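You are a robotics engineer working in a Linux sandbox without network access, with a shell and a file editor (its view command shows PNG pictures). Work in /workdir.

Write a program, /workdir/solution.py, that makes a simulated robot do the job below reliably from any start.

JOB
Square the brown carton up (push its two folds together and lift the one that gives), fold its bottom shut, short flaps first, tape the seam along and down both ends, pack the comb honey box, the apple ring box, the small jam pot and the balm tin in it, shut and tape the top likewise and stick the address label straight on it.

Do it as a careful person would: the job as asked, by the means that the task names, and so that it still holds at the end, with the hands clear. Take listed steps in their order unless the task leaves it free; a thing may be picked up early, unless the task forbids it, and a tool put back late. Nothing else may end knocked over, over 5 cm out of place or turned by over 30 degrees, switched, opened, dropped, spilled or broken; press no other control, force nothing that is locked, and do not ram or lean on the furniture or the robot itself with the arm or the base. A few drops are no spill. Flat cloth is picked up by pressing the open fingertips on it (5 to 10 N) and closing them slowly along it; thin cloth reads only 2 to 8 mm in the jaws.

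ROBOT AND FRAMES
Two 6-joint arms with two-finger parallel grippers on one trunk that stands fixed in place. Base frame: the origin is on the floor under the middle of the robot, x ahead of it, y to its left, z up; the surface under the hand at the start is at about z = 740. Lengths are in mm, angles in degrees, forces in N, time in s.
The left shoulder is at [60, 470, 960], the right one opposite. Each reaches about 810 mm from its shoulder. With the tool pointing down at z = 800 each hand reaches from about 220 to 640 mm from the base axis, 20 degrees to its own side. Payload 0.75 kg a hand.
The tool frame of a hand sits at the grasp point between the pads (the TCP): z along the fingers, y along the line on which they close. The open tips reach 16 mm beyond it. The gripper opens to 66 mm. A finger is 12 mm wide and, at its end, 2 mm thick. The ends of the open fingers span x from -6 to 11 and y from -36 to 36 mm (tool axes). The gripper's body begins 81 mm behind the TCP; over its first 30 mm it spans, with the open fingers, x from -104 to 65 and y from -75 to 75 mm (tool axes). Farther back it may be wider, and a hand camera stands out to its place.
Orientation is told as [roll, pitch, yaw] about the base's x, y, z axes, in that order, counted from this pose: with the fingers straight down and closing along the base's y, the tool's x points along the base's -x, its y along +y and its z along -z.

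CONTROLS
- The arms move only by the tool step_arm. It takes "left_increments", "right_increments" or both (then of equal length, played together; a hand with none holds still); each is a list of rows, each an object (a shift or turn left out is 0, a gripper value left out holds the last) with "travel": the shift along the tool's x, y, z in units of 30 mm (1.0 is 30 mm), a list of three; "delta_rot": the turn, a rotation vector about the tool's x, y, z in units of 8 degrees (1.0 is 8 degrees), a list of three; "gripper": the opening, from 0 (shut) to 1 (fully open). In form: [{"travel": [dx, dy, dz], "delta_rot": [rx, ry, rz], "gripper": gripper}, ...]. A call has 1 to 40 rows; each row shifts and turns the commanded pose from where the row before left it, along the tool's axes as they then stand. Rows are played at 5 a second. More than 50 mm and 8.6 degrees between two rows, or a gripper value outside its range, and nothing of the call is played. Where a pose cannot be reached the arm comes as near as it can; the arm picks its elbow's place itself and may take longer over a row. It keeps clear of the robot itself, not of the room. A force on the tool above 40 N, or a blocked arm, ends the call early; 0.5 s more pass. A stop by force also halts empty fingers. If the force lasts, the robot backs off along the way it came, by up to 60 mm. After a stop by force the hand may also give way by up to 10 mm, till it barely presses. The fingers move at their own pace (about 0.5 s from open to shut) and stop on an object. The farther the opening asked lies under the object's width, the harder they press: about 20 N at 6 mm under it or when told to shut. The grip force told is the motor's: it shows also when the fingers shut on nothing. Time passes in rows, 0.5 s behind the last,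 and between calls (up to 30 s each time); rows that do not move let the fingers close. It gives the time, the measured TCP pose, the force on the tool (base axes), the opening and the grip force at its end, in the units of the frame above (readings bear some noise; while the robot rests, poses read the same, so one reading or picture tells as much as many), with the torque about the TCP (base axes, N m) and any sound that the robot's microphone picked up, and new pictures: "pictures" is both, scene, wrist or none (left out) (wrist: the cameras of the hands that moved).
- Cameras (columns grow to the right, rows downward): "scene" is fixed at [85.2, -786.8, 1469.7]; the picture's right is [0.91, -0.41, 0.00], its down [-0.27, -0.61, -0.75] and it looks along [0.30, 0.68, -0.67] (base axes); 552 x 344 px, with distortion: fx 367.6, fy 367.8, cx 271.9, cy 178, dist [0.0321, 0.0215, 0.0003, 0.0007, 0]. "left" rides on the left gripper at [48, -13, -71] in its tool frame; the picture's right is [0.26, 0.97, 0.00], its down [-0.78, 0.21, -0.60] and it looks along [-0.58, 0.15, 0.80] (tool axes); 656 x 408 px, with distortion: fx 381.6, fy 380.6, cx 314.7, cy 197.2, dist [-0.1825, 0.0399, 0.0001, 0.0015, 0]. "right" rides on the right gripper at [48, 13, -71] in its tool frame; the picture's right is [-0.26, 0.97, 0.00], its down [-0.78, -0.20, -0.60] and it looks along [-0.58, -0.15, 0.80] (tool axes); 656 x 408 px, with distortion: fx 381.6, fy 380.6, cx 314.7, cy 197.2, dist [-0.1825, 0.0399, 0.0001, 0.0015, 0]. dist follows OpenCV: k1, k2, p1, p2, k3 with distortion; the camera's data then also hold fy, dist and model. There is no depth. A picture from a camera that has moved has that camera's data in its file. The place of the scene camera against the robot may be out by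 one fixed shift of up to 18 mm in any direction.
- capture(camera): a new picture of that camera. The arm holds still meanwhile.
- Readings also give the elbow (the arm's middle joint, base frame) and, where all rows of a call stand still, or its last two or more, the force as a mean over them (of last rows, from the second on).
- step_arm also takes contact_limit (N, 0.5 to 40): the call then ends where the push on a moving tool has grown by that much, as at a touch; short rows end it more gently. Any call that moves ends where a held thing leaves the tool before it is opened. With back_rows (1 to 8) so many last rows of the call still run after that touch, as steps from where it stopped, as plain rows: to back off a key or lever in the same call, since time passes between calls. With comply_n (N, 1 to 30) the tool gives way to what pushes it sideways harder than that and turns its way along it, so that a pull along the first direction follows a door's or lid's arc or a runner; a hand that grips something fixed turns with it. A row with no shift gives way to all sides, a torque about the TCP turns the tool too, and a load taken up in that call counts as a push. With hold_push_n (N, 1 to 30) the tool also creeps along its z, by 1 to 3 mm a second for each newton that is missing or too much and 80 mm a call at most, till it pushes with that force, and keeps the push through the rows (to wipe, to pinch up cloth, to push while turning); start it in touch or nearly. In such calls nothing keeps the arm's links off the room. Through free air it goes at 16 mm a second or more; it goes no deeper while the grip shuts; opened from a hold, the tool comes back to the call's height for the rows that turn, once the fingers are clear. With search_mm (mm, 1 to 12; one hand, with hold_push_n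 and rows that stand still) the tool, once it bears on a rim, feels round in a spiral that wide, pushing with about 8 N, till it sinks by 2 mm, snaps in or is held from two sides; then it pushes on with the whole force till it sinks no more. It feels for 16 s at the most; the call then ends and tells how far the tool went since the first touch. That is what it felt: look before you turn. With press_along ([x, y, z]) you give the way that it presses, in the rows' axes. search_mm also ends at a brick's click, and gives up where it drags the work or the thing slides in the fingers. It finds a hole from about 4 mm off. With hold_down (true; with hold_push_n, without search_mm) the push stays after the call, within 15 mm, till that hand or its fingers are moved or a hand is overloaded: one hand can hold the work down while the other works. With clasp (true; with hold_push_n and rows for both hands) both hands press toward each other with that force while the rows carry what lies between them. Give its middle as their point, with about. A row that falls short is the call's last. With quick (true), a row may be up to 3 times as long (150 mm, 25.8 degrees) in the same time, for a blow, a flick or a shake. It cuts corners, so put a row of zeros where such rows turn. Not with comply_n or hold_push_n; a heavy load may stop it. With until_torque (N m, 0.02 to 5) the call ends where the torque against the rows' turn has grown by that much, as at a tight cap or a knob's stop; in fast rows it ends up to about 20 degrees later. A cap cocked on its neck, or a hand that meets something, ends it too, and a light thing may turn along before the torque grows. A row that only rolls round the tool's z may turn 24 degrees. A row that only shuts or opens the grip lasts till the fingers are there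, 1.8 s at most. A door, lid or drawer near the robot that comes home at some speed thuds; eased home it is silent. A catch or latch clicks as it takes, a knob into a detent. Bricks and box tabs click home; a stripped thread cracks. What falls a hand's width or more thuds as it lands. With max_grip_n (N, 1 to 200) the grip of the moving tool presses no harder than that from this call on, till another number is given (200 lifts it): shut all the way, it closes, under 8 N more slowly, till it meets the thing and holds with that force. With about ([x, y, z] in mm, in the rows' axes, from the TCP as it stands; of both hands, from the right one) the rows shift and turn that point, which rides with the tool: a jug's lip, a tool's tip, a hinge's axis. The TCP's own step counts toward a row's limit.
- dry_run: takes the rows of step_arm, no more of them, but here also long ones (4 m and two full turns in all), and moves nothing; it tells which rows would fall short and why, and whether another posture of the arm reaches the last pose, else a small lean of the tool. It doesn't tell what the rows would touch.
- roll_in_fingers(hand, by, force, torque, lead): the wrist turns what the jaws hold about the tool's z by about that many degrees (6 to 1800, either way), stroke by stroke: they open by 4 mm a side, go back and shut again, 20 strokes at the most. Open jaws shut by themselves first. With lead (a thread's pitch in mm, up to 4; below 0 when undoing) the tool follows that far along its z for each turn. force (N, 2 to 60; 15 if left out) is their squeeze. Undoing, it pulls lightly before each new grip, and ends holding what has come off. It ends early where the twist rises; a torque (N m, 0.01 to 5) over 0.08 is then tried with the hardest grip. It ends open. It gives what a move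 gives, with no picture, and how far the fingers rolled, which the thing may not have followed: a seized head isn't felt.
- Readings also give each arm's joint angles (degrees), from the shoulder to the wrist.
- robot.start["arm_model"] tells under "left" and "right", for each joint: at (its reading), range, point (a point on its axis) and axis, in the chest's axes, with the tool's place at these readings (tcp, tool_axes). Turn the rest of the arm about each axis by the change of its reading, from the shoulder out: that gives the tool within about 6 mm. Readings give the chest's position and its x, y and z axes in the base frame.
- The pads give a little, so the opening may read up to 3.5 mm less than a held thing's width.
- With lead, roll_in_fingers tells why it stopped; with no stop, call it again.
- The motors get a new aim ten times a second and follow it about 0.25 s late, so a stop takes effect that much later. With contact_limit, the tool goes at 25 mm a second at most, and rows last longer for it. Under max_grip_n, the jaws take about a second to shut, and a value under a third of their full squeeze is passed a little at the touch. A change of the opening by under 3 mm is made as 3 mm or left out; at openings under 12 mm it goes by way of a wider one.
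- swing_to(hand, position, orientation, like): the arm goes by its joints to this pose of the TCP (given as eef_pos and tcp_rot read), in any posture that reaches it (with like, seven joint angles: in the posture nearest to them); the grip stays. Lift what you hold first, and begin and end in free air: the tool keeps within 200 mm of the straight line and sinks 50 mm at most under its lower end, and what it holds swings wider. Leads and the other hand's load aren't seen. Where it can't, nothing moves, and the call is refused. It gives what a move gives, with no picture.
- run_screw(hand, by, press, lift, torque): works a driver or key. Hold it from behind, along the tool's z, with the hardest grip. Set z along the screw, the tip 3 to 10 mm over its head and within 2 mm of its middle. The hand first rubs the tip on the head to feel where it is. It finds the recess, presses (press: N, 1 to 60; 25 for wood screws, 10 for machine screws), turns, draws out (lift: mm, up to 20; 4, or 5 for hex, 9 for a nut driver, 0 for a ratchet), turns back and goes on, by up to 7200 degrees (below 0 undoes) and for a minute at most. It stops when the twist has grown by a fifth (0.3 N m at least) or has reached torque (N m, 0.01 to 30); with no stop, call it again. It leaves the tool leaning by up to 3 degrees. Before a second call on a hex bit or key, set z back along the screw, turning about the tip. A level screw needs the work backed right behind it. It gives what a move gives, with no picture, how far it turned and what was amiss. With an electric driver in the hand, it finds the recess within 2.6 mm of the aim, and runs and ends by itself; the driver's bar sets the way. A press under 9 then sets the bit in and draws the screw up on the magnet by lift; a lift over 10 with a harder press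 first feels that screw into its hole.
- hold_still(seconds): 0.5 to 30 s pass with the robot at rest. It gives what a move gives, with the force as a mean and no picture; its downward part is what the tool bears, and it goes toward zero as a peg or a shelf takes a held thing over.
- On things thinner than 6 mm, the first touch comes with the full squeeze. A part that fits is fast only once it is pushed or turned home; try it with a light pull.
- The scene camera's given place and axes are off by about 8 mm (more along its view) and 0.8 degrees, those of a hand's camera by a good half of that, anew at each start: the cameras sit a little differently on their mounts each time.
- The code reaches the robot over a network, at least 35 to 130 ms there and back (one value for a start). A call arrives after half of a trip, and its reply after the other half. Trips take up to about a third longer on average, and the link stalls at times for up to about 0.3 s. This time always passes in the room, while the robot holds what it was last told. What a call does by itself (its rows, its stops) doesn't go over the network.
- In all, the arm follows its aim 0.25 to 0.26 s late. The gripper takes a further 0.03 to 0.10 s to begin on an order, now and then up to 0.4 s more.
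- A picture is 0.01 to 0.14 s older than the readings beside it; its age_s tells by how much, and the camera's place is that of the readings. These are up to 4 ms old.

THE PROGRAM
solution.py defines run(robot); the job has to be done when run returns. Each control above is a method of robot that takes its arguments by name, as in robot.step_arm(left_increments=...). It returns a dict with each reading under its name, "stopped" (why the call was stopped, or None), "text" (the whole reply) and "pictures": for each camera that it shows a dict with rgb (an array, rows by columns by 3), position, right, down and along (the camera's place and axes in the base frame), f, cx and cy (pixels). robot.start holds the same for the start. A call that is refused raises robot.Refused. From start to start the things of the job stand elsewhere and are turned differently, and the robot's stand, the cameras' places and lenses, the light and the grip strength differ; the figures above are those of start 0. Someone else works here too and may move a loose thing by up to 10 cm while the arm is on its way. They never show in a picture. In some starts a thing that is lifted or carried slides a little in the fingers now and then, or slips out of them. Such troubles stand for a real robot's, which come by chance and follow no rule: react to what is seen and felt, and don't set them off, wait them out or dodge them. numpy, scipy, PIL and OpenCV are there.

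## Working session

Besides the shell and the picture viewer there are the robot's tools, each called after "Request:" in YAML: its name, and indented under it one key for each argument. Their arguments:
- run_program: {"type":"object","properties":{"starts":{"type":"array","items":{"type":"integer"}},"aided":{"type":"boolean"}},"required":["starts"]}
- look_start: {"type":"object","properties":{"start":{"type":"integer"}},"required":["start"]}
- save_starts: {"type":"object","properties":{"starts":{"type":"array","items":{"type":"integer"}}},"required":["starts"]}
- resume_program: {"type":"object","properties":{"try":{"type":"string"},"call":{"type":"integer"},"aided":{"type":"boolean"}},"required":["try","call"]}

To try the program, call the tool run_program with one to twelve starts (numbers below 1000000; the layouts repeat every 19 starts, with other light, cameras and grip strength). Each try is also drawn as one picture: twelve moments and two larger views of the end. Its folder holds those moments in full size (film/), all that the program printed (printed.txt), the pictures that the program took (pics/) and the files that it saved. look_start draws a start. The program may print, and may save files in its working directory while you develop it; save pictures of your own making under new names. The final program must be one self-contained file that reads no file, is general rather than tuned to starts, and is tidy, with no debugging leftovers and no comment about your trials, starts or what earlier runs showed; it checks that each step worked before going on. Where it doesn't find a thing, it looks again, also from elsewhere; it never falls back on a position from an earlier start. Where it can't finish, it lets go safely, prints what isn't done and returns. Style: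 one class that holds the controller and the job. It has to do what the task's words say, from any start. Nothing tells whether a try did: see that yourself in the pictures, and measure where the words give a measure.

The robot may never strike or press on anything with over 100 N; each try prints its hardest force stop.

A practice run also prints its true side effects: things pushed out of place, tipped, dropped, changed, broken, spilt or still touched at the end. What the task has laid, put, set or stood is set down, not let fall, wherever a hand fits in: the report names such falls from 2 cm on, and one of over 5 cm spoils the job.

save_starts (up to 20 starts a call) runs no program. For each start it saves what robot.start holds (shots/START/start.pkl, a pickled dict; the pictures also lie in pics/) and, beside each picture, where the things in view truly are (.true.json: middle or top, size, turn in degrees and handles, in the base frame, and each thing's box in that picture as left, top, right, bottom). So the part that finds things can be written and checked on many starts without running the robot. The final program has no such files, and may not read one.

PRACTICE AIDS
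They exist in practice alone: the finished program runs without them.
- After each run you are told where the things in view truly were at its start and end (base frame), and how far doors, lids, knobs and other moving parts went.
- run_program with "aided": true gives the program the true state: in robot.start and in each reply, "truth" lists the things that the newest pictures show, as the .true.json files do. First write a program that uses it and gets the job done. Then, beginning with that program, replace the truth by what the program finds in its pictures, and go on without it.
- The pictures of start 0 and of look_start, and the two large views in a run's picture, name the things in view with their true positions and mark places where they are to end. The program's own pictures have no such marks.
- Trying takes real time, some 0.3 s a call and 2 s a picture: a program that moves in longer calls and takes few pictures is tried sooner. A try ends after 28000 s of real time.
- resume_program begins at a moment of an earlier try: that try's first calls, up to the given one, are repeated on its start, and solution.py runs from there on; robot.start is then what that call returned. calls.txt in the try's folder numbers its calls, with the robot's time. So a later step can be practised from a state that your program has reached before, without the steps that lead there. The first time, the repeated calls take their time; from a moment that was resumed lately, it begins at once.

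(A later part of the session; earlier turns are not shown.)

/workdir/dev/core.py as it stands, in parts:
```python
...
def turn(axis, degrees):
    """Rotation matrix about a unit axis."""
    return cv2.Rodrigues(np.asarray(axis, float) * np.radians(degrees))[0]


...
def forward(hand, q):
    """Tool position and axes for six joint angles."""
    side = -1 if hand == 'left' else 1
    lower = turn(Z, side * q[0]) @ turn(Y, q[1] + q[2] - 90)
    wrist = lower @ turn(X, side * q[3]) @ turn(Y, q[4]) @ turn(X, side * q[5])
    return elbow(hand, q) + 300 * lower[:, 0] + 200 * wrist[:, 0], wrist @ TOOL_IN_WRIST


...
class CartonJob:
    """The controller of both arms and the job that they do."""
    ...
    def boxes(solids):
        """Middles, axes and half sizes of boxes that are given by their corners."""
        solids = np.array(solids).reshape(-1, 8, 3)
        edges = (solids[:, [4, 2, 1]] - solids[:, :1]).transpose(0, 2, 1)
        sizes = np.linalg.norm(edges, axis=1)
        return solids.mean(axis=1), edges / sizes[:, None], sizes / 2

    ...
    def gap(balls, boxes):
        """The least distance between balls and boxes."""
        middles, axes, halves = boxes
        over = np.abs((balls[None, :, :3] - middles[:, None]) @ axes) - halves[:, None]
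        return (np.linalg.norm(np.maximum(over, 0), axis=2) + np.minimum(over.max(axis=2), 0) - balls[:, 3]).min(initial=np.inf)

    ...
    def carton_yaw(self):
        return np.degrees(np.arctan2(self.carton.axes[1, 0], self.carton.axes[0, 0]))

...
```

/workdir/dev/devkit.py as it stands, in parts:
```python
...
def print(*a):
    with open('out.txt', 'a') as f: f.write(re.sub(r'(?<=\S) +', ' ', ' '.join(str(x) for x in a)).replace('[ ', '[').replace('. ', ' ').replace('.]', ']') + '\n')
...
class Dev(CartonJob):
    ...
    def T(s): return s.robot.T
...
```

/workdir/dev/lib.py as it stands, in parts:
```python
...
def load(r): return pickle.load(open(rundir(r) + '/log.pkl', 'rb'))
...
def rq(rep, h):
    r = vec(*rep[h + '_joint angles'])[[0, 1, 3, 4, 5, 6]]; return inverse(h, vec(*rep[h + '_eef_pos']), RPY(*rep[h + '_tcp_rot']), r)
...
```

```bash
cd /workdir/dev && cat > t77.py <<'E'
from lib import *
D = load('070_start59'); s = CartonJob.__new__(CartonJob); s.__dict__.update(pickle.loads(D['marks']['pack_good']))
L = {x['n']: x for x in D['log']}; T = L[276]['T']; tr = L[280]['tracks']['right']
p0, R0 = forward('right', rq(L[276]['rep'], 'right') + s.offset['right']); t = T['apple ring box']; print('hand', p0, 'box', t['centre'], t['size'], 'carton model', s.carton.middle, s.carton_yaw(), s.carton.flaps[0], s.carton.square)
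print([(k, T[k]['centre'], T[k]['_n']) for k in ('left top flap', 'back top flap')])
pts = np.array([(x, y, z) for x in np.linspace(-44, 44, 12) for y in np.linspace(-26, 26, 8) for z in (-18, 18)]) @ turn(Z, t['yaw']).T + t['centre']; loc = (pts - p0) @ R0
B = s.boxes(s.things['carton'])
for i, q in enumerate(tr[:16]):
    p, R = forward('right', q + s.offset['right']); w = p + loc @ R.T
    print(i + 1, p.round(), R[:, 2].round(2), 'gap', round(s.gap(np.pad(w, ((0, 0), (0, 1))), B)), 'low', w[:, 2].min().round())
print(len(tr), L[277]['rep']['text'][:300]); print(L[277]['rep']['right_ft_force'], L[276]['rep']['right_ft_force'])
E
python3 t77.py
```

```text
hand [286.1  21.8 850.1] box [289.0, 25.0, 838.0] [88.0, 52.0, 36.0] carton model [ 375.1 -205.   793. ] -68.74558974265126 [1.8 3.7 0.8 0.1] 91.50613604702036
[('left top flap', [324.0, -93.0, 882.0], 276), ('back top flap', [287.0, -239.0, 886.0], 276)]
1 [281.  11. 874.] [-0. -0. -1.] gap 76 low 844.0
2 [275.  -1. 896.] [ 0.  0. -1.] gap 67 low 866.0
3 [269. -14. 917.] [-0. -0. -1.] gap 57 low 886.0
4 [262. -29. 936.] [ 0.  0. -1.] gap 47 low 906.0
5 [255. -44. 954.] [ 0.  0. -1.] gap 35 low 924.0
6 [248. -61. 971.] [-0. -0. -1.] gap 30 low 941.0
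7 [240. -78. 987.] [ 0.  0. -1.] gap 36 low 957.0
8 [ 232.  -96. 1001.] [ 0.  0. -1.] gap 44 low 971.0
9 [ 247. -101. 1000.] [ 0.  0. -1.] gap 40 low 968.0
10 [ 262. -106.  998.] [ 0.  0. -1.] gap 37 low 965.0
11 [ 277. -112.  997.] [ 0.1  0.1 -1. ] gap 35 low 963.0
12 [ 292. -119.  996.] [ 0.1  0.1 -1. ] gap 32 low 961.0
13 [ 307. -126.  995.] [ 0.1  0.1 -1. ] gap 30 low 958.0
14 [ 321. -134.  994.] [ 0.1  0.1 -1. ] gap 32 low 957.0
15 [ 335. -143.  994.] [ 0.2  0.1 -1. ] gap 37 low 955.0
16 [ 348. -152.  993.] [ 0.2  0.1 -1. ] gap 40 low 954.0
25 clock: 763.1
left_eef_pos: [325.5, 199.9, 1099.7]
left_tcp_rot: [0.8, -14.9, -48.4]
left_ft_force: [0.0, -0.1, 0.9]
left_moment: [0.07, -0.03, -0.01]
left_grip_width: 65.9
left_grasp_force: 0.0
left_joint angles: [45.5, -5.8, 0.0, 90.4, -0.1, 80.5, -2.9]
left_elbow: [80.1, 449.0, 1263.9]
right_eef_p
[0.9, -0.7, 0.1] [0.1, -0.9, -6.5]
```

```bash
cd /workdir; ls; ls runs | tail -20; wc -l src/*.py; cat dev/o.sh
```

```text
dev
pics
runs
shots
solution.py
src
start0
v
065_start41
065_start45
065_start50
065_start52
065_start54
065_start55
066_start42
067_start42
068_start42
069_start42
070_start42
070_start52
070_start59
070_start60
070_start68
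070_start69
070_start71
070_start72
070_start73
070_start74
   210 src/a_head.py
   192 src/b_motion.py
    94 src/c_camera.py
   200 src/d_fit.py
   172 src/e_room.py
   222 src/e_survey.py
    93 src/f_open.py
   119 src/g_stand.py
    71 src/h_flaps.py
   232 src/i_tape.py
    67 src/j_turn.py
   178 src/k_pack.py
    63 src/l_label.py
    69 src/m_job.py
     4 src/z_tail.py
  1986 total
#!/bin/bash
# print out.txt of the newest run(s)
n=$(ls /workdir/runs | tail -1 | cut -c1-3); for d in /workdir/runs/${1:-$n}_*; do echo "-- $d"; cut -c1-${W:-200} $d/out.txt; done
```

```bash
cd /workdir; cat runs/070_start74/out.txt | grep -v "^  File\|^    " | cut -c1-220 | head -300
```

```text
flat [318.8 -242.7 -61.5]
== lay_gun_ready #14 49s cpu14
  #28 drag carton [283 -177 754] [90 60 0] -21 True from [359 -317] -61
#31 carton [399 -273] y-80 sq2 247/261 245/262
#56 carton [366 -268] y-83 sq62 253/288 256/288 80/317
== open_up #56 178s cpu39
  #63 stood g 2.5
#69 carton [389 -223] y-69 sq101 174/209
#72 carton [369 -186] y-69 sq90 168/206
#78 carton [368 -192] y-69 sq85 240/292
== set_upright #78 240s cpu41
== square_carton #78 240s cpu41
== set_upright2 #78 240s cpu41
#86 carton [366 -192] y-69 sq88 309/352 [-1 48 -2 47] true[-2 48 -2 47 1 0 0 0]
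  shut_flaps room 5 [-27, 0]
#108 carton [367 -193] y-70 sq89 365/388 232/411 292/381 [53 90 51 90] true[52 88 51 88 -2 0 2 0]
== fold_flaps #108 325s cpu44
  #111 find tape gun 0.50 [515 -596 -171] err [60 28 1]
  keeps [3 0 -1] [-91 -17 3]
  gun in hand [3 0 -1] [-90 -17 4] g 21.8 
  #119 aim [-0 1 7] [0 -1 0] seen [55 10 100] true [59 13 97] [53 90 51 90]
== aim_gun #119 356s cpu48
  lags -4,2,1 14,3,4rr 9,-2,-1 6,7,11rrr -3,-1,-3rrr -11,-1,-6 -10,3,6SrS -4,1,-1 -3,-1,0
  gun in hand [8 -4 -5] [-87 -14 -2] g 22.7 
  keeps [6 -1 -5] [-87 -17 2]
== run_tape #146 439s cpu50
#149 carton [367 -190] y-69 sq89 355/383 294/352
  tape 1 30 31 31 32 32 32 32 31 31 31 34 0 30 26 24
  #154 find tape gun 0.51 [526 -598 -171] err [60 29 2]
  keeps [2 0 -4] [-91 -17 3]
  gun in hand [2 -0 -4] [-91 -17 3] g 21.8 
  #164 aim [1 1 8] [0 -3 0] seen [53 19 105] true [55 20 102] [90 90 90 90]
== aim_gun2 #164 491s cpu55
  lags -4,3,1 13,3,6rr 9,-1,-0 8,9,15rrr -2,-1,-3rrr -11,-1,-5 -11,2,4S -4,1,-5rS -4,0,1
  gun in hand [4 -2 -9] [-89 -16 -3] g 22.0 
  keeps [5 -2 -5] [-89 -16 2]
== run_tape2 #192 573s cpu58
#195 carton [368 -189] y-69 sq89 343/389 299/359
  tape 30 30 31 32 32 32 32 32 31 31 31 35 1 30 26 25
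  #200 find tape gun 0.51 [534 -602 -171] err [61 27 4]
  keeps [-0 0 -3] [-93 -17 2]
  gun in hand [0 -0 -4] [-94 -17 3] g 21.8 
  #211 aim [-0 -0 8] [0 -3 -0] seen [58 18 103] true [56 19 103] [90 90 90 90]
== aim_gun3 #211 626s cpu63
  lags -3,4,3 12,3,4rr 8,-0,1 4,9,13rrr -5,-0,-2rrr -12,-1,-5 -11,0,2SrS -2,-0,-1 -3,-1,3
  gun in hand [4 -3 -8] [-90 -14 -4] g 22.5 
  keeps [3 -1 -4] [-90 -17 2]
== run_tape3 #238 710s cpu65
#241 carton [369 -187] y-68 sq89 338/387 290/355
  tape 30 30 31 31 31 32 32 32 31 31 31 34 31 32 27 25
== shut_and_tape_bottom #243 729s cpu66
#248 carton [389 -188] y-73 sq89 271/313
== lay_down #248 748s cpu69
== lay_down2 #259 780s cpu70
#262 carton [407 -213] y-81 sq91 335/368 [-1 0 0 0] true[90 90 90 90 0 0 1 0]
  #269 stood g 2.5
#271 carton [379 -206] y-69 sq91 145/189
#276 carton [379 -206] y-69 sq91 297/337
== set_upright3 #276 828s cpu72
== turn_carton_over #276 828s cpu72
  #295 stowed comb honey box True [-58 30 52] tilt 0
== pack_good #295 872s cpu73
  #295 carry apple ring box 10 ('left', (295, 30, 40), (180, 0, -3))
  #330 stowed apple ring box True [55 27 54] tilt 0
== pack_good2 #330 948s cpu75
  #330 carry small jam pot 10 ('left', (295, 15, 0), (345, 0, 0))
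  #368 stowed small jam pot True [-45 26 -31] tilt 0
== pack_good3 #368 1035s cpu78
  #368 carry balm tin 10 ('left', (295, 15, 0), (345, 0, 0))
  #376 find balm tin 0.87 [501 155 119] err [-5 2 0]
  #404 stowed balm tin True [40 32 -31] tilt 0
== pack_good4 #404 1115s cpu80
#407 carton [379 -206] y-69 sq91 303/325
== pack_goods #407 1121s cpu81
== set_upright4 #407 1121s cpu81
  crease_short_flaps room 5 [-17, 0]
#415 carton [376 -202] y-70 sq92 349/382 [2 48 0 47] true[1 47 0 46 90 90 90 90]
#437 carton [368 -196] y-69 sq92 383/396 206/386 262/374 [53 90 52 90] true[53 88 51 88 90 90 90 90]
== fold_flaps2 #437 1206s cpu84
  #440 find tape gun 0.51 [542 -600 -172] err [62 28 3]
  keeps [3 -1 -2] [-91 -17 3]
  gun in hand [2 -1 -3] [-91 -17 3] g 21.8 
  #449 aim [1 1 7] [-0 -2 0] seen [55 13 102] true [58 15 99] [53 90 51 90]
== aim_gun4 #449 1237s cpu88
#463 1274s L[410 -93 869] e[0 0 0] F[-2 2 2] g0 STOP stopped in row 8 (left hand): the force on the tool passed its limit at 42 N (the readings are from after the 
  lags -4,4,3 11,3,4rr 8,-0,0 2,10,14rrr -2,0,-2rrr -6,-1,-4 -6,0,-3 -6,0,-3 -6,-0,-4 -5,0,-1 -3,-1,-0S -4,2,1
  gun in hand [4 -1 -6] [-90 -15 -2] g 22.0 
  keeps [5 -1 -3] [-89 -17 3]
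== run_tape4 #484 1329s cpu91
#487 carton [377 -216] y-69 sq91 402/459 376/441
  tape 31 31 32 32 32 32 32 32 32 32 32 35 2 -0 23 23
== lay_gun_ready2 #500 1378s cpu98
  #502 find tape gun 0.50 [504 -623 118] err [50 -12 -78]
  keeps [1 -0 -4] [-92 -17 2]
  gun in hand [1 -1 -4] [-92 -17 2] g 21.8 
  #512 aim [-1 1 7] [0 -3 1] seen [57 17 101] true [61 19 99] [90 90 90 90]
== aim_gun5 #512 1406s cpu100
  lags -0,5,2 13,2,6r 9,-2,0 10,8,12rr -1,-1,-3rrr -10,-2,-5 -10,6,14SrS -4,-1,-2 -2,2,1
  gun in hand [17 -4 -7] [-78 -14 -2] g 22.7 
  keeps [14 -0 -26] [-70 -17 13]
== run_tape5 #542 1489s cpu102
#545 carton [377 -216] y-69 sq92 401/444 402/431
  tape 30 30 31 32 32 32 32 32 32 32 32 35 2 28 22 23
  #550 find tape gun 0.50 [520 -622 117] err [49 -13 -78]
  keeps [4 0 -2] [-90 -17 3]
  gun in hand [4 0 -2] [-90 -17 3] g 21.8 
  #559 aim [-1 1 6] [0 -2 0] seen [56 16 102] true [58 16 99] [84 90 84 90]
== aim_gun6 #559 1539s cpu108
  end_tape room 6 [47]
  lags 0,3,3 13,1,4rr 9,-2,-0 8,9,13rrr -2,-3,-2rrr -6,-2,-1 -5,-1,-2 -4,-2,-3 -4,-1,-3 -4,-2,-1 -1,-1,0S -2,2,3
  gun in hand [6 -1 -5] [-88 -16 -2] g 22.0 
  keeps [11 -0 -4] [-82 -17 2]
== run_tape6 #593 1634s cpu110
#596 carton [385 -237] y-69 sq92 401/442 367/417
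  tape 31 31 32 32 32 32 32 32 32 32 32 35 2 29 22 21
The tape may not reach down both ends.
== shut_and_tape_top #598 1651s cpu111
  #602 not there: tape gun
== put_gun_back #613 1685s cpu118
  #618 find label feeder 0.97 [512 22 -19] err [-8 2 0]
== take_label #622 1716s cpu119
  lay_label room -1 [0, 55, 0]
#638 carton [385 -235] y-69 sq91 378/404
  label [0.9 -1 ] true [-4 -53 40] -0.6164186657109383 0
== label_carton #638 1777s cpu121
```

```bash
cd /workdir; cat src/a_head.py src/b_motion.py
```

```text
"""Square a carton up, tape its bottom, pack it, tape its top and label it.

Lengths are in mm and angles in degrees. Poses are true poses in the base frame: the errors of the joint
readings and of the camera mounts are measured on the flat carton first and taken out from then on.
"""
import copy
import itertools
import re
from types import SimpleNamespace

import cv2
import numpy as np
from scipy.spatial.transform import Rotation

HANDS = ('left', 'right')
X, Y, Z = np.eye(3)
TABLE, OPEN, STAND_EDGE = 740., 66., 172.
WORK_PLACE, WORK_YAW = (375., -203.), -69.
LYING_PLACES, LYING_YAW = ((405., -213.), (405., -240.), (380., -250.), (425., -240.)), -80.
LENGTH, WIDTH, FLAP, CARD = 240., 170., 85., 4.
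SPRUNG, SHUT = (52, 88, 52, 88), (90, 90, 90, 90)
LEFT_SKEWS, RIGHT_SKEWS = (-12, -17, -7, -22, -27, 7, 12, 17, 22), (0, 6, -6, 12, -12, 18, -18)
OPENING_STYLES = ((0, 15, -15, 30, -30), (0, 20, -20, 35, -35)) * 2
JOINT_RANGE = np.array([[-175, 175], [-104, 70], [2, 178], [-175, 175], [-105, 126], [-175, 175]])
SURVEY = {
    'left': [(39, 21, 55, 11, 113, 28), (40, 10, 89, 18, 94, 23), (23, 47, 66, 79, 89, 50), (35, -7, 129, 95, 52, 33),
             (71, 18, 94, -15, 22, 146), (69, 22, 78, -18, 66, -21), (48, 15, 94, 5, 30, -105), (29, 33, 78, 45, 59, -151),
             (43, 19, 68, 37, 85, 87), (23, 22, 63, 34, 79, 83), (9, 11, 77, 29, 82, 82), (16, -12, 104, 32, 88, 82)],
    'right': [(24, 7, 76, 13, 113, 12), (-5, 3, 92, -11, 105, -19), (-50, 8, 128, 55, 96, 49), (13, 24, 88, 33, 80, 124),
              (40, -3, 106, 2, 91, 9), (-2, 26, 86, 25, 103, -68), (27, 2, 111, 5, 55, -143), (-42, -12, 138, 32, 73, -136),
              (-46, -6, 97, 22, 108, 44), (-38, 22, 60, 26, 112, 44), (-10, 18, 66, 27, 113, 41), (16, 31, 39, 16, 107, 32)]}
REST = {'left': (45, -5, 90, 0, 80, 0), 'right': (20, -12, 92, 0, 85, 0)}
JOINT_WEIGHT = np.array([1, 1, .8, .4, .5, .25])
GRIPPER_BALLS = [(0, -54, -94, 25), (0, 54, -94, 25), (0, 0, -105, 34), (40, 0, -95, 28), (-80, 0, -106, 29),
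                 (-42, 0, -118, 26), (0, 0, -150, 38), (0, 0, -200, 42)]
STAND = [((-300, 150), (-620, 620), (700, 805)), ((-160, -40), (-60, 60), (800, 1800)),
         ((15, 105), (425, 515), (800, 990)), ((15, 105), (-515, -425), (800, 990))]
TOOL_DOWN = np.diag([-1., 1., -1.])
TOOL_IN_WRIST = np.array([[0, 0, 1.], [0, 1, 0], [-1, 0, 0]])
GOODS = {'comb honey box': (85, 56, 30), 'apple ring box': (88, 52, 36), 'small jam pot': (48, 48, 39), 'balm tin': (54, 54, 26)}
LABEL, LABEL_TOP = (114., 76.), 815.
COLOURS = {
    'white': lambda tone: ramp(np.abs(tone.warm + .01), .11, .06) * ramp(np.abs(tone.green), .06, .03) * ramp(tone.light, 140, 180),
    'grey': lambda tone: ramp(np.abs(tone.warm + .04), .13, .08) * ramp(tone.light, 165, 130),
    'tinted': lambda tone: 1 - COLOURS['white'](tone),
    'yellow': lambda tone: ramp(tone.warm, .04, .12) * ramp(tone.green, .02, .045),
    'green': lambda tone: ramp(tone.green, .04, .09) * ramp(tone.warm, .2, .12),
    'blue': lambda tone: ramp(tone.warm, -.16, -.24),
    'red': lambda tone: ramp(tone.green, -.06, -.14),
    'orange': lambda tone: ramp(tone.warm, .3, .4) * ramp(tone.green, -.1, -.05),
    'table': lambda tone: ramp(tone.warm, -.04, -.09) * ramp(tone.warm, -.28, -.22) * ramp(np.abs(tone.green), .06, .03)}
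NEAR_AREA, FAR_AREA = ((480, -200), (300, 680)), ((660, -200), (180, 400))
PATTERNS = {
    'comb honey box': ([(30, 'white', (0, 0, 26, 17), None), (30, 'yellow', (0, 0, 42.5, 28), (0, 0, 27, 18)),
                        (30, 'table', (0, 0, 58, 44), (0, 0, 43, 29))], (0, 180), NEAR_AREA),
    'apple ring box': ([(36, 'white', (0, 0, 29, 17), None), (36, 'green', (0, 0, 44, 26), (0, 0, 30, 18)),
                        (36, 'table', (0, 0, 60, 42), (0, 0, 45, 27))], (0, 180), NEAR_AREA),
    'small jam pot': ([(39, 'white', (0, 0, 19, 12), None), (39, 'yellow', (0, 0, 24, 24, 24), (0, 0, 19, 13)),
                       (39, 'table', (0, 0, 40, 40, 40), (0, 0, 25, 25, 25))], (0, 180), NEAR_AREA),
    'balm tin': ([(26, 'white', (0, 0, 20, 13), None), (26, 'blue', (0, 0, 27, 27, 27), (0, 0, 21, 14)),
                  (26, 'table', (0, 0, 43, 43, 43), (0, 0, 28, 28, 28))], (0, 180), NEAR_AREA),
    'tape gun': ([(58, 'red', (37, 10, 37, 37, 37), None), (54, 'orange', (37, 10, 55, 55, 55), (37, 10, 39, 39, 39)),
                  (44, 'red', (-92, -17, 61, 13), None), (40, 'table', (-102, -17, 66, 30), (-92, -17, 62, 14))], (-180, 180), NEAR_AREA),
    'label feeder': ([(75, 'white', (0, 0, 57, 38), None), (75, 'grey', (26, 0, 52, 56), (0, 0, 58, 39)),
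                      (75, 'tinted', (0, 0, 65, 46), (0, 0, 57, 38))], (-88, 90), NEAR_AREA),
    'leaflet': ([(12, 'white', (16, 0, 16, 205), None), (12, 'table', (-16, 0, 16, 205), None),
                 (12, 'table', (5, 0, 20, 245), (5, 0, 21, 213))], (-56, 60), FAR_AREA)}
ROLLER, PRESS_SWAY = np.array([141.5, -50.5, 0]), -8.
GUN_BALLS = [(38, 33, 0, 38), (14, 12, 0, 38), (62, 12, 0, 38), (38, -18, 0, 38), (92, -22, 0, 35), (120, -38, 0, 32), (141, -50, 0, 28),
             (-70, -17, 0, 20), (-105, -17, 0, 20), (-140, -17, 0, 20)]
GUN_TAPE = [np.array([(x + radius * np.cos(angle), y + radius * np.sin(angle), z) for x, y, radius in discs
                      for angle in np.arange(16) * np.pi / 8 for z in (-24, 24)])
            for discs in ([(38, 10, 53.5)], [(86, 28, 1), (141.5, -50.5, 12.5)])]
GUN_GRIP = np.array([-51.5, -17, -5]), TOOL_DOWN @ Rotation.from_euler('y', -36, degrees=True).as_matrix()


def vec(*values):
    return np.array(values, float)


def unit(v):
    return np.asarray(v, float) / np.linalg.norm(v)


def cos(degrees):
    return np.cos(np.radians(degrees))


def sin(degrees):
    return np.sin(np.radians(degrees))


def turn(axis, degrees):
    """Rotation matrix about a unit axis."""
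    return cv2.Rodrigues(np.asarray(axis, float) * np.radians(degrees))[0]


def turn_vector(rotation):
    return np.degrees(Rotation.from_matrix(rotation).as_rotvec())


def frame(z, x=None, y=None):
    """Axes with the given z and an x or y as near to the given one as can be."""
    z = unit(z)
    y = unit(np.cross(z, np.cross(y, z) if x is None else x))
    return np.column_stack([np.cross(y, z), y, z])


def wrap(degrees, period=360.):
    return (degrees + period / 2) % period - period / 2


def shoulder(hand):
    return vec(60, 470 if hand == 'left' else -470, 960)


def elbow(hand, q):
    return shoulder(hand) + turn(Z, q[0] * (-1 if hand == 'left' else 1)) @ turn(Y, q[1]) @ vec(59.5, 0, 300)


def forward(hand, q):
    """Tool position and axes for six joint angles."""
    side = -1 if hand == 'left' else 1
    lower = turn(Z, side * q[0]) @ turn(Y, q[1] + q[2] - 90)
    wrist = lower @ turn(X, side * q[3]) @ turn(Y, q[4]) @ turn(X, side * q[5])
    return elbow(hand, q) + 300 * lower[:, 0] + 200 * wrist[:, 0], wrist @ TOOL_IN_WRIST


def inverse(hand, position, axes, like=None):
    """Joint angles for a tool pose, in the posture nearest to like; None beyond reach."""
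    side = -1 if hand == 'left' else 1
    wrist = position - 200 * axes[:, 2] - shoulder(hand)
    out, span, upper = np.hypot(*wrist[:2]), np.linalg.norm(wrist), np.hypot(59.5, 300)
    if not 50 < span < upper + 299:
        return None
    heading = np.degrees(np.arctan2(wrist[1], wrist[0]))
    lean = np.arctan2(out, wrist[2]) - np.arccos((upper ** 2 + span ** 2 - 300 ** 2) / (2 * upper * span))
    dip = np.degrees(np.arctan2(upper * np.cos(lean) - wrist[2], out - upper * np.sin(lean)))
    lift = np.degrees(lean - np.arctan2(59.5, 300))
    m = (turn(Z, heading) @ turn(Y, dip)).T @ axes @ TOOL_IN_WRIST.T
    roll, bend, spin = np.degrees([np.arctan2(m[1, 0], -m[2, 0]), np.arccos(np.clip(m[0, 0], -1, 1)),
                                   np.arctan2(m[0, 1], m[0, 2])])
    arm = side * heading, lift, dip + 90 - lift
    postures = [vec(*arm, side * roll, bend, side * spin),
                vec(*arm, wrap(side * roll + 180), -bend, wrap(side * spin + 180))]
    return postures[0] if like is None else min(postures, key=lambda q: np.abs(q - like).sum())


def joint_margin(q):
    return -np.inf if q is None else np.minimum(q - JOINT_RANGE[:, 0], JOINT_RANGE[:, 1] - q).min()


def ramp(value, none, full):
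    """From 0 to 1 as the value goes from none to full."""
    return np.clip((value - none) / (full - none), 0, 1)


def beyond(points, x, y, half_length, half_width, rounding=0.):
    """How far points lie outside a flat box with round corners; below zero inside it."""
    over = np.abs(points - (x, y)) - (half_length - rounding, half_width - rounding)
    return np.linalg.norm(np.maximum(over, 0), axis=-1) + np.minimum(over.max(axis=-1), 0) - rounding


def block(xs, ys, zs):
    """The corners of a box."""
    return np.array([(x, y, z) for x in xs for y in ys for z in zs], float)


def blend(first, second, share):
    """Axes that lie part of the way between two others."""
    return first @ turn(turn_vector(first.T @ second), share)


def pointing(heading, pitch, roll=0.):
    """Tool axes that point along a heading and dip by pitch; without roll the jaws lie level and the camera hangs below."""
    return turn(Z, heading) @ turn(Y, pitch) @ TOOL_IN_WRIST @ turn(Z, roll)


def ski(point, normal, heading, opening, overlap):
    """The pose that lays the fingers' flat side on a point, facing against normal, with the ends overlap past it."""
    along = turn(Z, heading) @ X
    axes = frame(along - Z * (along @ normal) / normal[2], x=-normal) @ turn(Y, 11.5)
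    return tip(point, axes, opening, (8 + .2 * overlap, 0, 17 - overlap))


def tip(point, axes, opening=None, at=(3, 0, 17)):
    """The pose that puts a spot of the tool, by default the fingers' ends, at a point."""
    return point - axes @ vec(*at), axes, opening


class CartonJob:
    """The controller of both arms and the job that they do."""

    def __init__(self, robot):
        self.robot = robot
        self.reading = dict(robot.start)
        self.offset = {hand: np.zeros(6) for hand in HANDS}
        self.mount_error = {name: np.zeros(6) for name in HANDS + ('scene',)}
        self.balance = {name: np.ones(3) for name in self.mount_error}
        self.stand = self.boxes([block(*part) for part in STAND])
        self.load = {hand: [] for hand in HANDS}
        self.sounds = []
        self.mount, self.things, self.places = {}, {}, {}
        self.carton = self.table = self.gun_home = self.label_grip = self.in_hand = self.style = self.rehearsal = None
        self.aim, self.goal, self.drift, self.trim = {}, {}, {}, {}
        for hand in HANDS:
            self.restart_aim(hand)
            position, axes = self.read_pose(hand)
            picture = robot.start['pictures'][hand]
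            self.mount[hand] = axes.T @ (picture['position'] - position), axes.T @ self.picture_axes(picture)

    # ---------------------------------------------------------------- moving the arms

    def read_pose(self, hand):
        axes = Rotation.from_euler('xyz', self.reading[hand + '_tcp_rot'], degrees=True).as_matrix() @ TOOL_DOWN
        return vec(*self.reading[hand + '_eef_pos']), axes

    def read_joints(self, hand):
        rounded = vec(*self.reading[hand + '_joint angles'])[[0, 1, 3, 4, 5, 6]]
        fine = inverse(hand, *self.read_pose(hand), rounded)
        return rounded if fine is None or np.abs(fine - rounded).max() > .2 else (fine + rounded) / 2

    def pose(self, hand):
        """Where the tool truly is."""
        return forward(hand, self.read_joints(hand) + self.offset[hand])

    def goal_pose(self, hand):
        return forward(hand, self.goal[hand] + self.offset[hand])

    def force(self, hand):
        return vec(*self.reading[hand + '_ft_force'])

    def opening(self, hand):
        return self.reading[hand + '_grip_width']

    def restart_aim(self, hand):
        """The robot's commanded pose is the measured one, as it is after a stop."""
        self.aim[hand] = self.read_pose(hand)
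        self.goal[hand] = self.read_joints(hand)
        self.drift[hand] = np.zeros(6)
        self.trim[hand] = np.zeros(6)

    def anchor(self, hand):
        """Tell the arm to stay where it is."""
        self.restart_aim(hand)
        self.command(hand, *forward(hand, self.goal[hand] + self.lead(hand, self.goal[hand], 0)))

    def command(self, hand, position, axes):
        """Give an arm its commanded pose as an absolute one, so that it is known again after a stop."""
        angles = Rotation.from_matrix(axes @ TOOL_DOWN).as_euler('xyz', degrees=True)
        try:
            self.reading.update(self.robot.swing_to(hand=hand, position=position.tolist(), orientation=angles.tolist(),
                                                    like=self.reading[hand + '_joint angles']))
            self.aim[hand] = position, axes
        except self.robot.Refused:
            self.restart_aim(hand)

    def lead(self, hand, q, drift):
        """How far the command has to be ahead of the joints to make up for their sag and friction."""
        position, axes = forward(hand, q)
        reach = np.hypot(*(position - 130 * axes[:, 2] - shoulder(hand))[:2])
        ahead = vec(.17, .2 + .0019 * reach, .42, .28, .26, .25) * drift - vec(0, .0026 * reach, .55, -.1, -.1, 0)
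        if hand == 'right' and self.in_hand:
            weight = (30 * X - self.in_hand[0]) @ self.in_hand[1]
            heights = [(p + r @ weight)[2] for p, r in (forward(hand, q + nudge) for nudge in np.eye(6))]
            ahead += vec(0, .06, .05, .27, .2, .2) * (heights - (position + axes @ weight)[2])
        return ahead

    def play(self, tracks, pictures='none', **options):
        """Play rows of (joint goal, opening) for one or both hands, leading sag and friction. True if not stopped."""
        if self.rehearsal:
            return self.rehearse_rows(tracks)
        aims = {hand: [] for hand in tracks}
        for hand, track in tracks.items():
            goal, drift, trim = self.goal[hand], self.drift[hand], self.trim[hand]
            for q, opening in track:
                drift = np.clip(drift + (q - goal) / .25, -1, 1)
                trim = trim * np.exp(-np.abs(q - goal).max() / 25)
                goal = q
                aims[hand].append((*forward(hand, q + trim + self.lead(hand, q, drift)), opening, (goal, drift, trim)))
        rows = []
        last = {hand: self.aim[hand] for hand in tracks}
        for step in zip(*aims.values()):
            step = dict(zip(aims, step))
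            shift = {hand: step[hand][0] - last[hand][0] for hand in step}
            swing = {hand: turn_vector(last[hand][1].T @ step[hand][1]) for hand in step}
            parts = int(max(max(np.linalg.norm(shift[hand]) / 49, np.linalg.norm(swing[hand]) / 8.5) for hand in step)) + 1
            for _ in range(parts):
                rows.append({})
                for hand, (_, _, opening, state) in step.items():
                    position, axes = last[hand]
                    row = {'travel': (axes.T @ shift[hand] / parts / 30).tolist(), 'delta_rot': (swing[hand] / parts / 8).tolist()}
                    if opening is not None:
                        row['gripper'] = float(opening / OPEN)
                    last[hand] = position + shift[hand] / parts, axes @ turn(swing[hand], 1 / parts)
                    rows[-1][hand] = row, last[hand], state
        while rows:
            increments = {hand + '_increments': [row[hand][0] for row in rows[:40]] for hand in tracks}
            reply = self.robot.step_arm(pictures='none' if rows[40:] else pictures, **increments, **options)
            self.reading.update(reply)
            self.sounds += re.findall('rip|snap', reply.get('heard') or '')
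            slipped = re.search(r'row (\d+).*held thing', self.reading['stopped'] or '')
            if not slipped and (self.reading['stopped'] or 'out of reach' in self.reading['text']):
                for hand in HANDS if self.reading['stopped'] else tracks:
                    self.anchor(hand)
                return False
            played = max(1, min(int(slipped[1]) if slipped else 40, len(rows)))
            for hand in tracks:
                _, self.aim[hand], (self.goal[hand], self.drift[hand], self.trim[hand]) = rows[played - 1][hand]
            for hand in HANDS if slipped else ():
                self.command(hand, *self.aim[hand])
            rows = rows[played:]
        return True

    def eased(self, hand, track, rest):
        """A track that slows down before its end and then rests."""
        before, (last, opening) = track[-2][0] if len(track) > 1 else self.goal[hand], track[-1]
        return track[:-1] + [(before + share * (last - before), opening) for share in (.6, .88)] + track[-1:] * (1 + rest)

    def move(self, left=None, right=None, speed=150., spin=36., rest=0, **options):
        """Move in straight lines through waypoints (position, axes[, opening]); both hands keep in step."""
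        ways = {hand: way if isinstance(way, list) else [way] for hand, way in zip(HANDS, (left, right)) if way is not None}
        tracks = {hand: [] for hand in ways}
        here = {hand: self.goal_pose(hand) for hand in ways}
        for index in range(max(map(len, ways.values()))):
            legs = {}
            for hand, way in ways.items():
                position, axes, opening = (*way[min(index, len(way) - 1)], None)[:3]
                position = here[hand][0] if position is None else position
                axes = here[hand][1] if axes is None else axes
                legs[hand] = position - here[hand][0], turn_vector(here[hand][1].T @ axes), opening
            count = int(5 * max(max(np.linalg.norm(shift) / speed, np.linalg.norm(swing) / spin)
                                for shift, swing, _ in legs.values()) - 1e-6) + 1
            for hand, (shift, swing, opening) in legs.items():
                position, axes = here[hand]
                for share in np.arange(1, count + 1) / count:
                    here[hand] = position + share * shift, axes @ turn(swing, share)
                    before = (tracks[hand][-1][0] if tracks[hand] else self.goal[hand]) + self.offset[hand]
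                    q = inverse(hand, *here[hand], before)
                    if joint_margin(q) < 0 or np.abs(q - before).max() > 70:
                        raise RuntimeError(f'the {hand} arm cannot reach {here[hand][0].round()}')
                    tracks[hand].append((q - self.offset[hand], opening))
        return self.play({hand: self.eased(hand, track, rest) for hand, track in tracks.items()}, **options)

    def move_both(self, pairs, **options):
        return self.move(*map(list, zip(*pairs)), **options)

    def shift(self, hand, by, opening=None, **options):
        return self.move(**{hand: (self.goal_pose(hand)[0] + by, None, opening)}, **options)

    def grip(self, hand, opening, **options):
        return self.play({hand: [(self.goal[hand], opening)] * 5}, **options)

    def move_joints(self, left=None, right=None, opening=None, rest=0, speed=220., **options):
        """Move by the joints through lists of true joint angles."""
        ways = {hand: np.atleast_2d(way) - self.offset[hand] for hand, way in zip(HANDS, (left, right)) if way is not None}
        tracks = {hand: [] for hand in ways}
        here = {hand: self.goal[hand] for hand in ways}
        for index in range(max(map(len, ways.values()))):
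            legs = {hand: way[min(index, len(way) - 1)] - here[hand] for hand, way in ways.items()}
            count = 1
            for hand, leg in legs.items():
                poses = [forward(hand, here[hand] + leg * share) for share in np.linspace(0, 1, 11)]
                for (p0, r0), (p1, r1) in zip(poses, poses[1:]):
                    count = max(count, int(50 * np.linalg.norm(p1 - p0) / speed) + 1,
                                int(50 * np.linalg.norm(turn_vector(r0.T @ r1)) / 40) + 1, int(np.abs(leg).max() / 14) + 1)
            for hand, leg in legs.items():
                tracks[hand] += [(here[hand] + leg * share, opening) for share in np.arange(1, count + 1) / count]
                here[hand] = here[hand] + leg
        return self.play({hand: self.eased(hand, track, rest) for hand, track in tracks.items()}, **options)

    def feel_down(self, *hands):
        """Lower the finger ends in small steps till they rest on something. Gives the height at which each hand feels it."""
        def height(hand):
            position, axes = self.goal_pose(hand) if self.rehearsal else self.pose(hand)
            return (position + block((-2, 8), vec(-1, 1) * (self.opening(hand) / 2 + 2), [17]) @ axes.T)[:, 2].min()

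        if self.rehearsal:
            return [height(hand) - 9 for hand in hands]
        lags, free, going = dict.fromkeys(hands, 0.), {}, hands
        for _ in range(12):
            before = {hand: height(hand) for hand in going}
            if going:
                self.move(**{hand: (self.goal_pose(hand)[0] - 2.5 * Z, None) for hand in going}, rest=1)
            lags = {hand: lags[hand] + 2.5 - (before[hand] - height(hand)) for hand in going}
            going = [hand for hand in going if (lags[hand] < 3 or before[hand] - height(hand) > 1.2)
                     and self.force(hand)[2] < free.setdefault(hand, self.force(hand)[2]) + 11]
        return [height(hand) for hand in hands]

    def settle(self, *hands, tolerance=1.5):
        """Trim the commands till the tools rest within tolerance of their goals."""
        for _ in range(3):
            off = [hand for hand in hands if np.linalg.norm(self.pose(hand)[0] - self.goal_pose(hand)[0]) > tolerance]
            if not off or self.rehearsal:
                return
            for hand in off:
                error = self.goal[hand] - self.read_joints(hand)
                error[np.abs(error) < vec(.08, .08, .1, .3, .3, .6)] = 0
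                sliding = self.drift[hand] * np.sign(error) > .9
                self.trim[hand] = self.trim[hand] + .8 * error * sliding
                self.drift[hand] = np.where(error == 0, self.drift[hand], np.sign(error))
            self.play({hand: [(self.goal[hand], None)] * 3 for hand in off})
```

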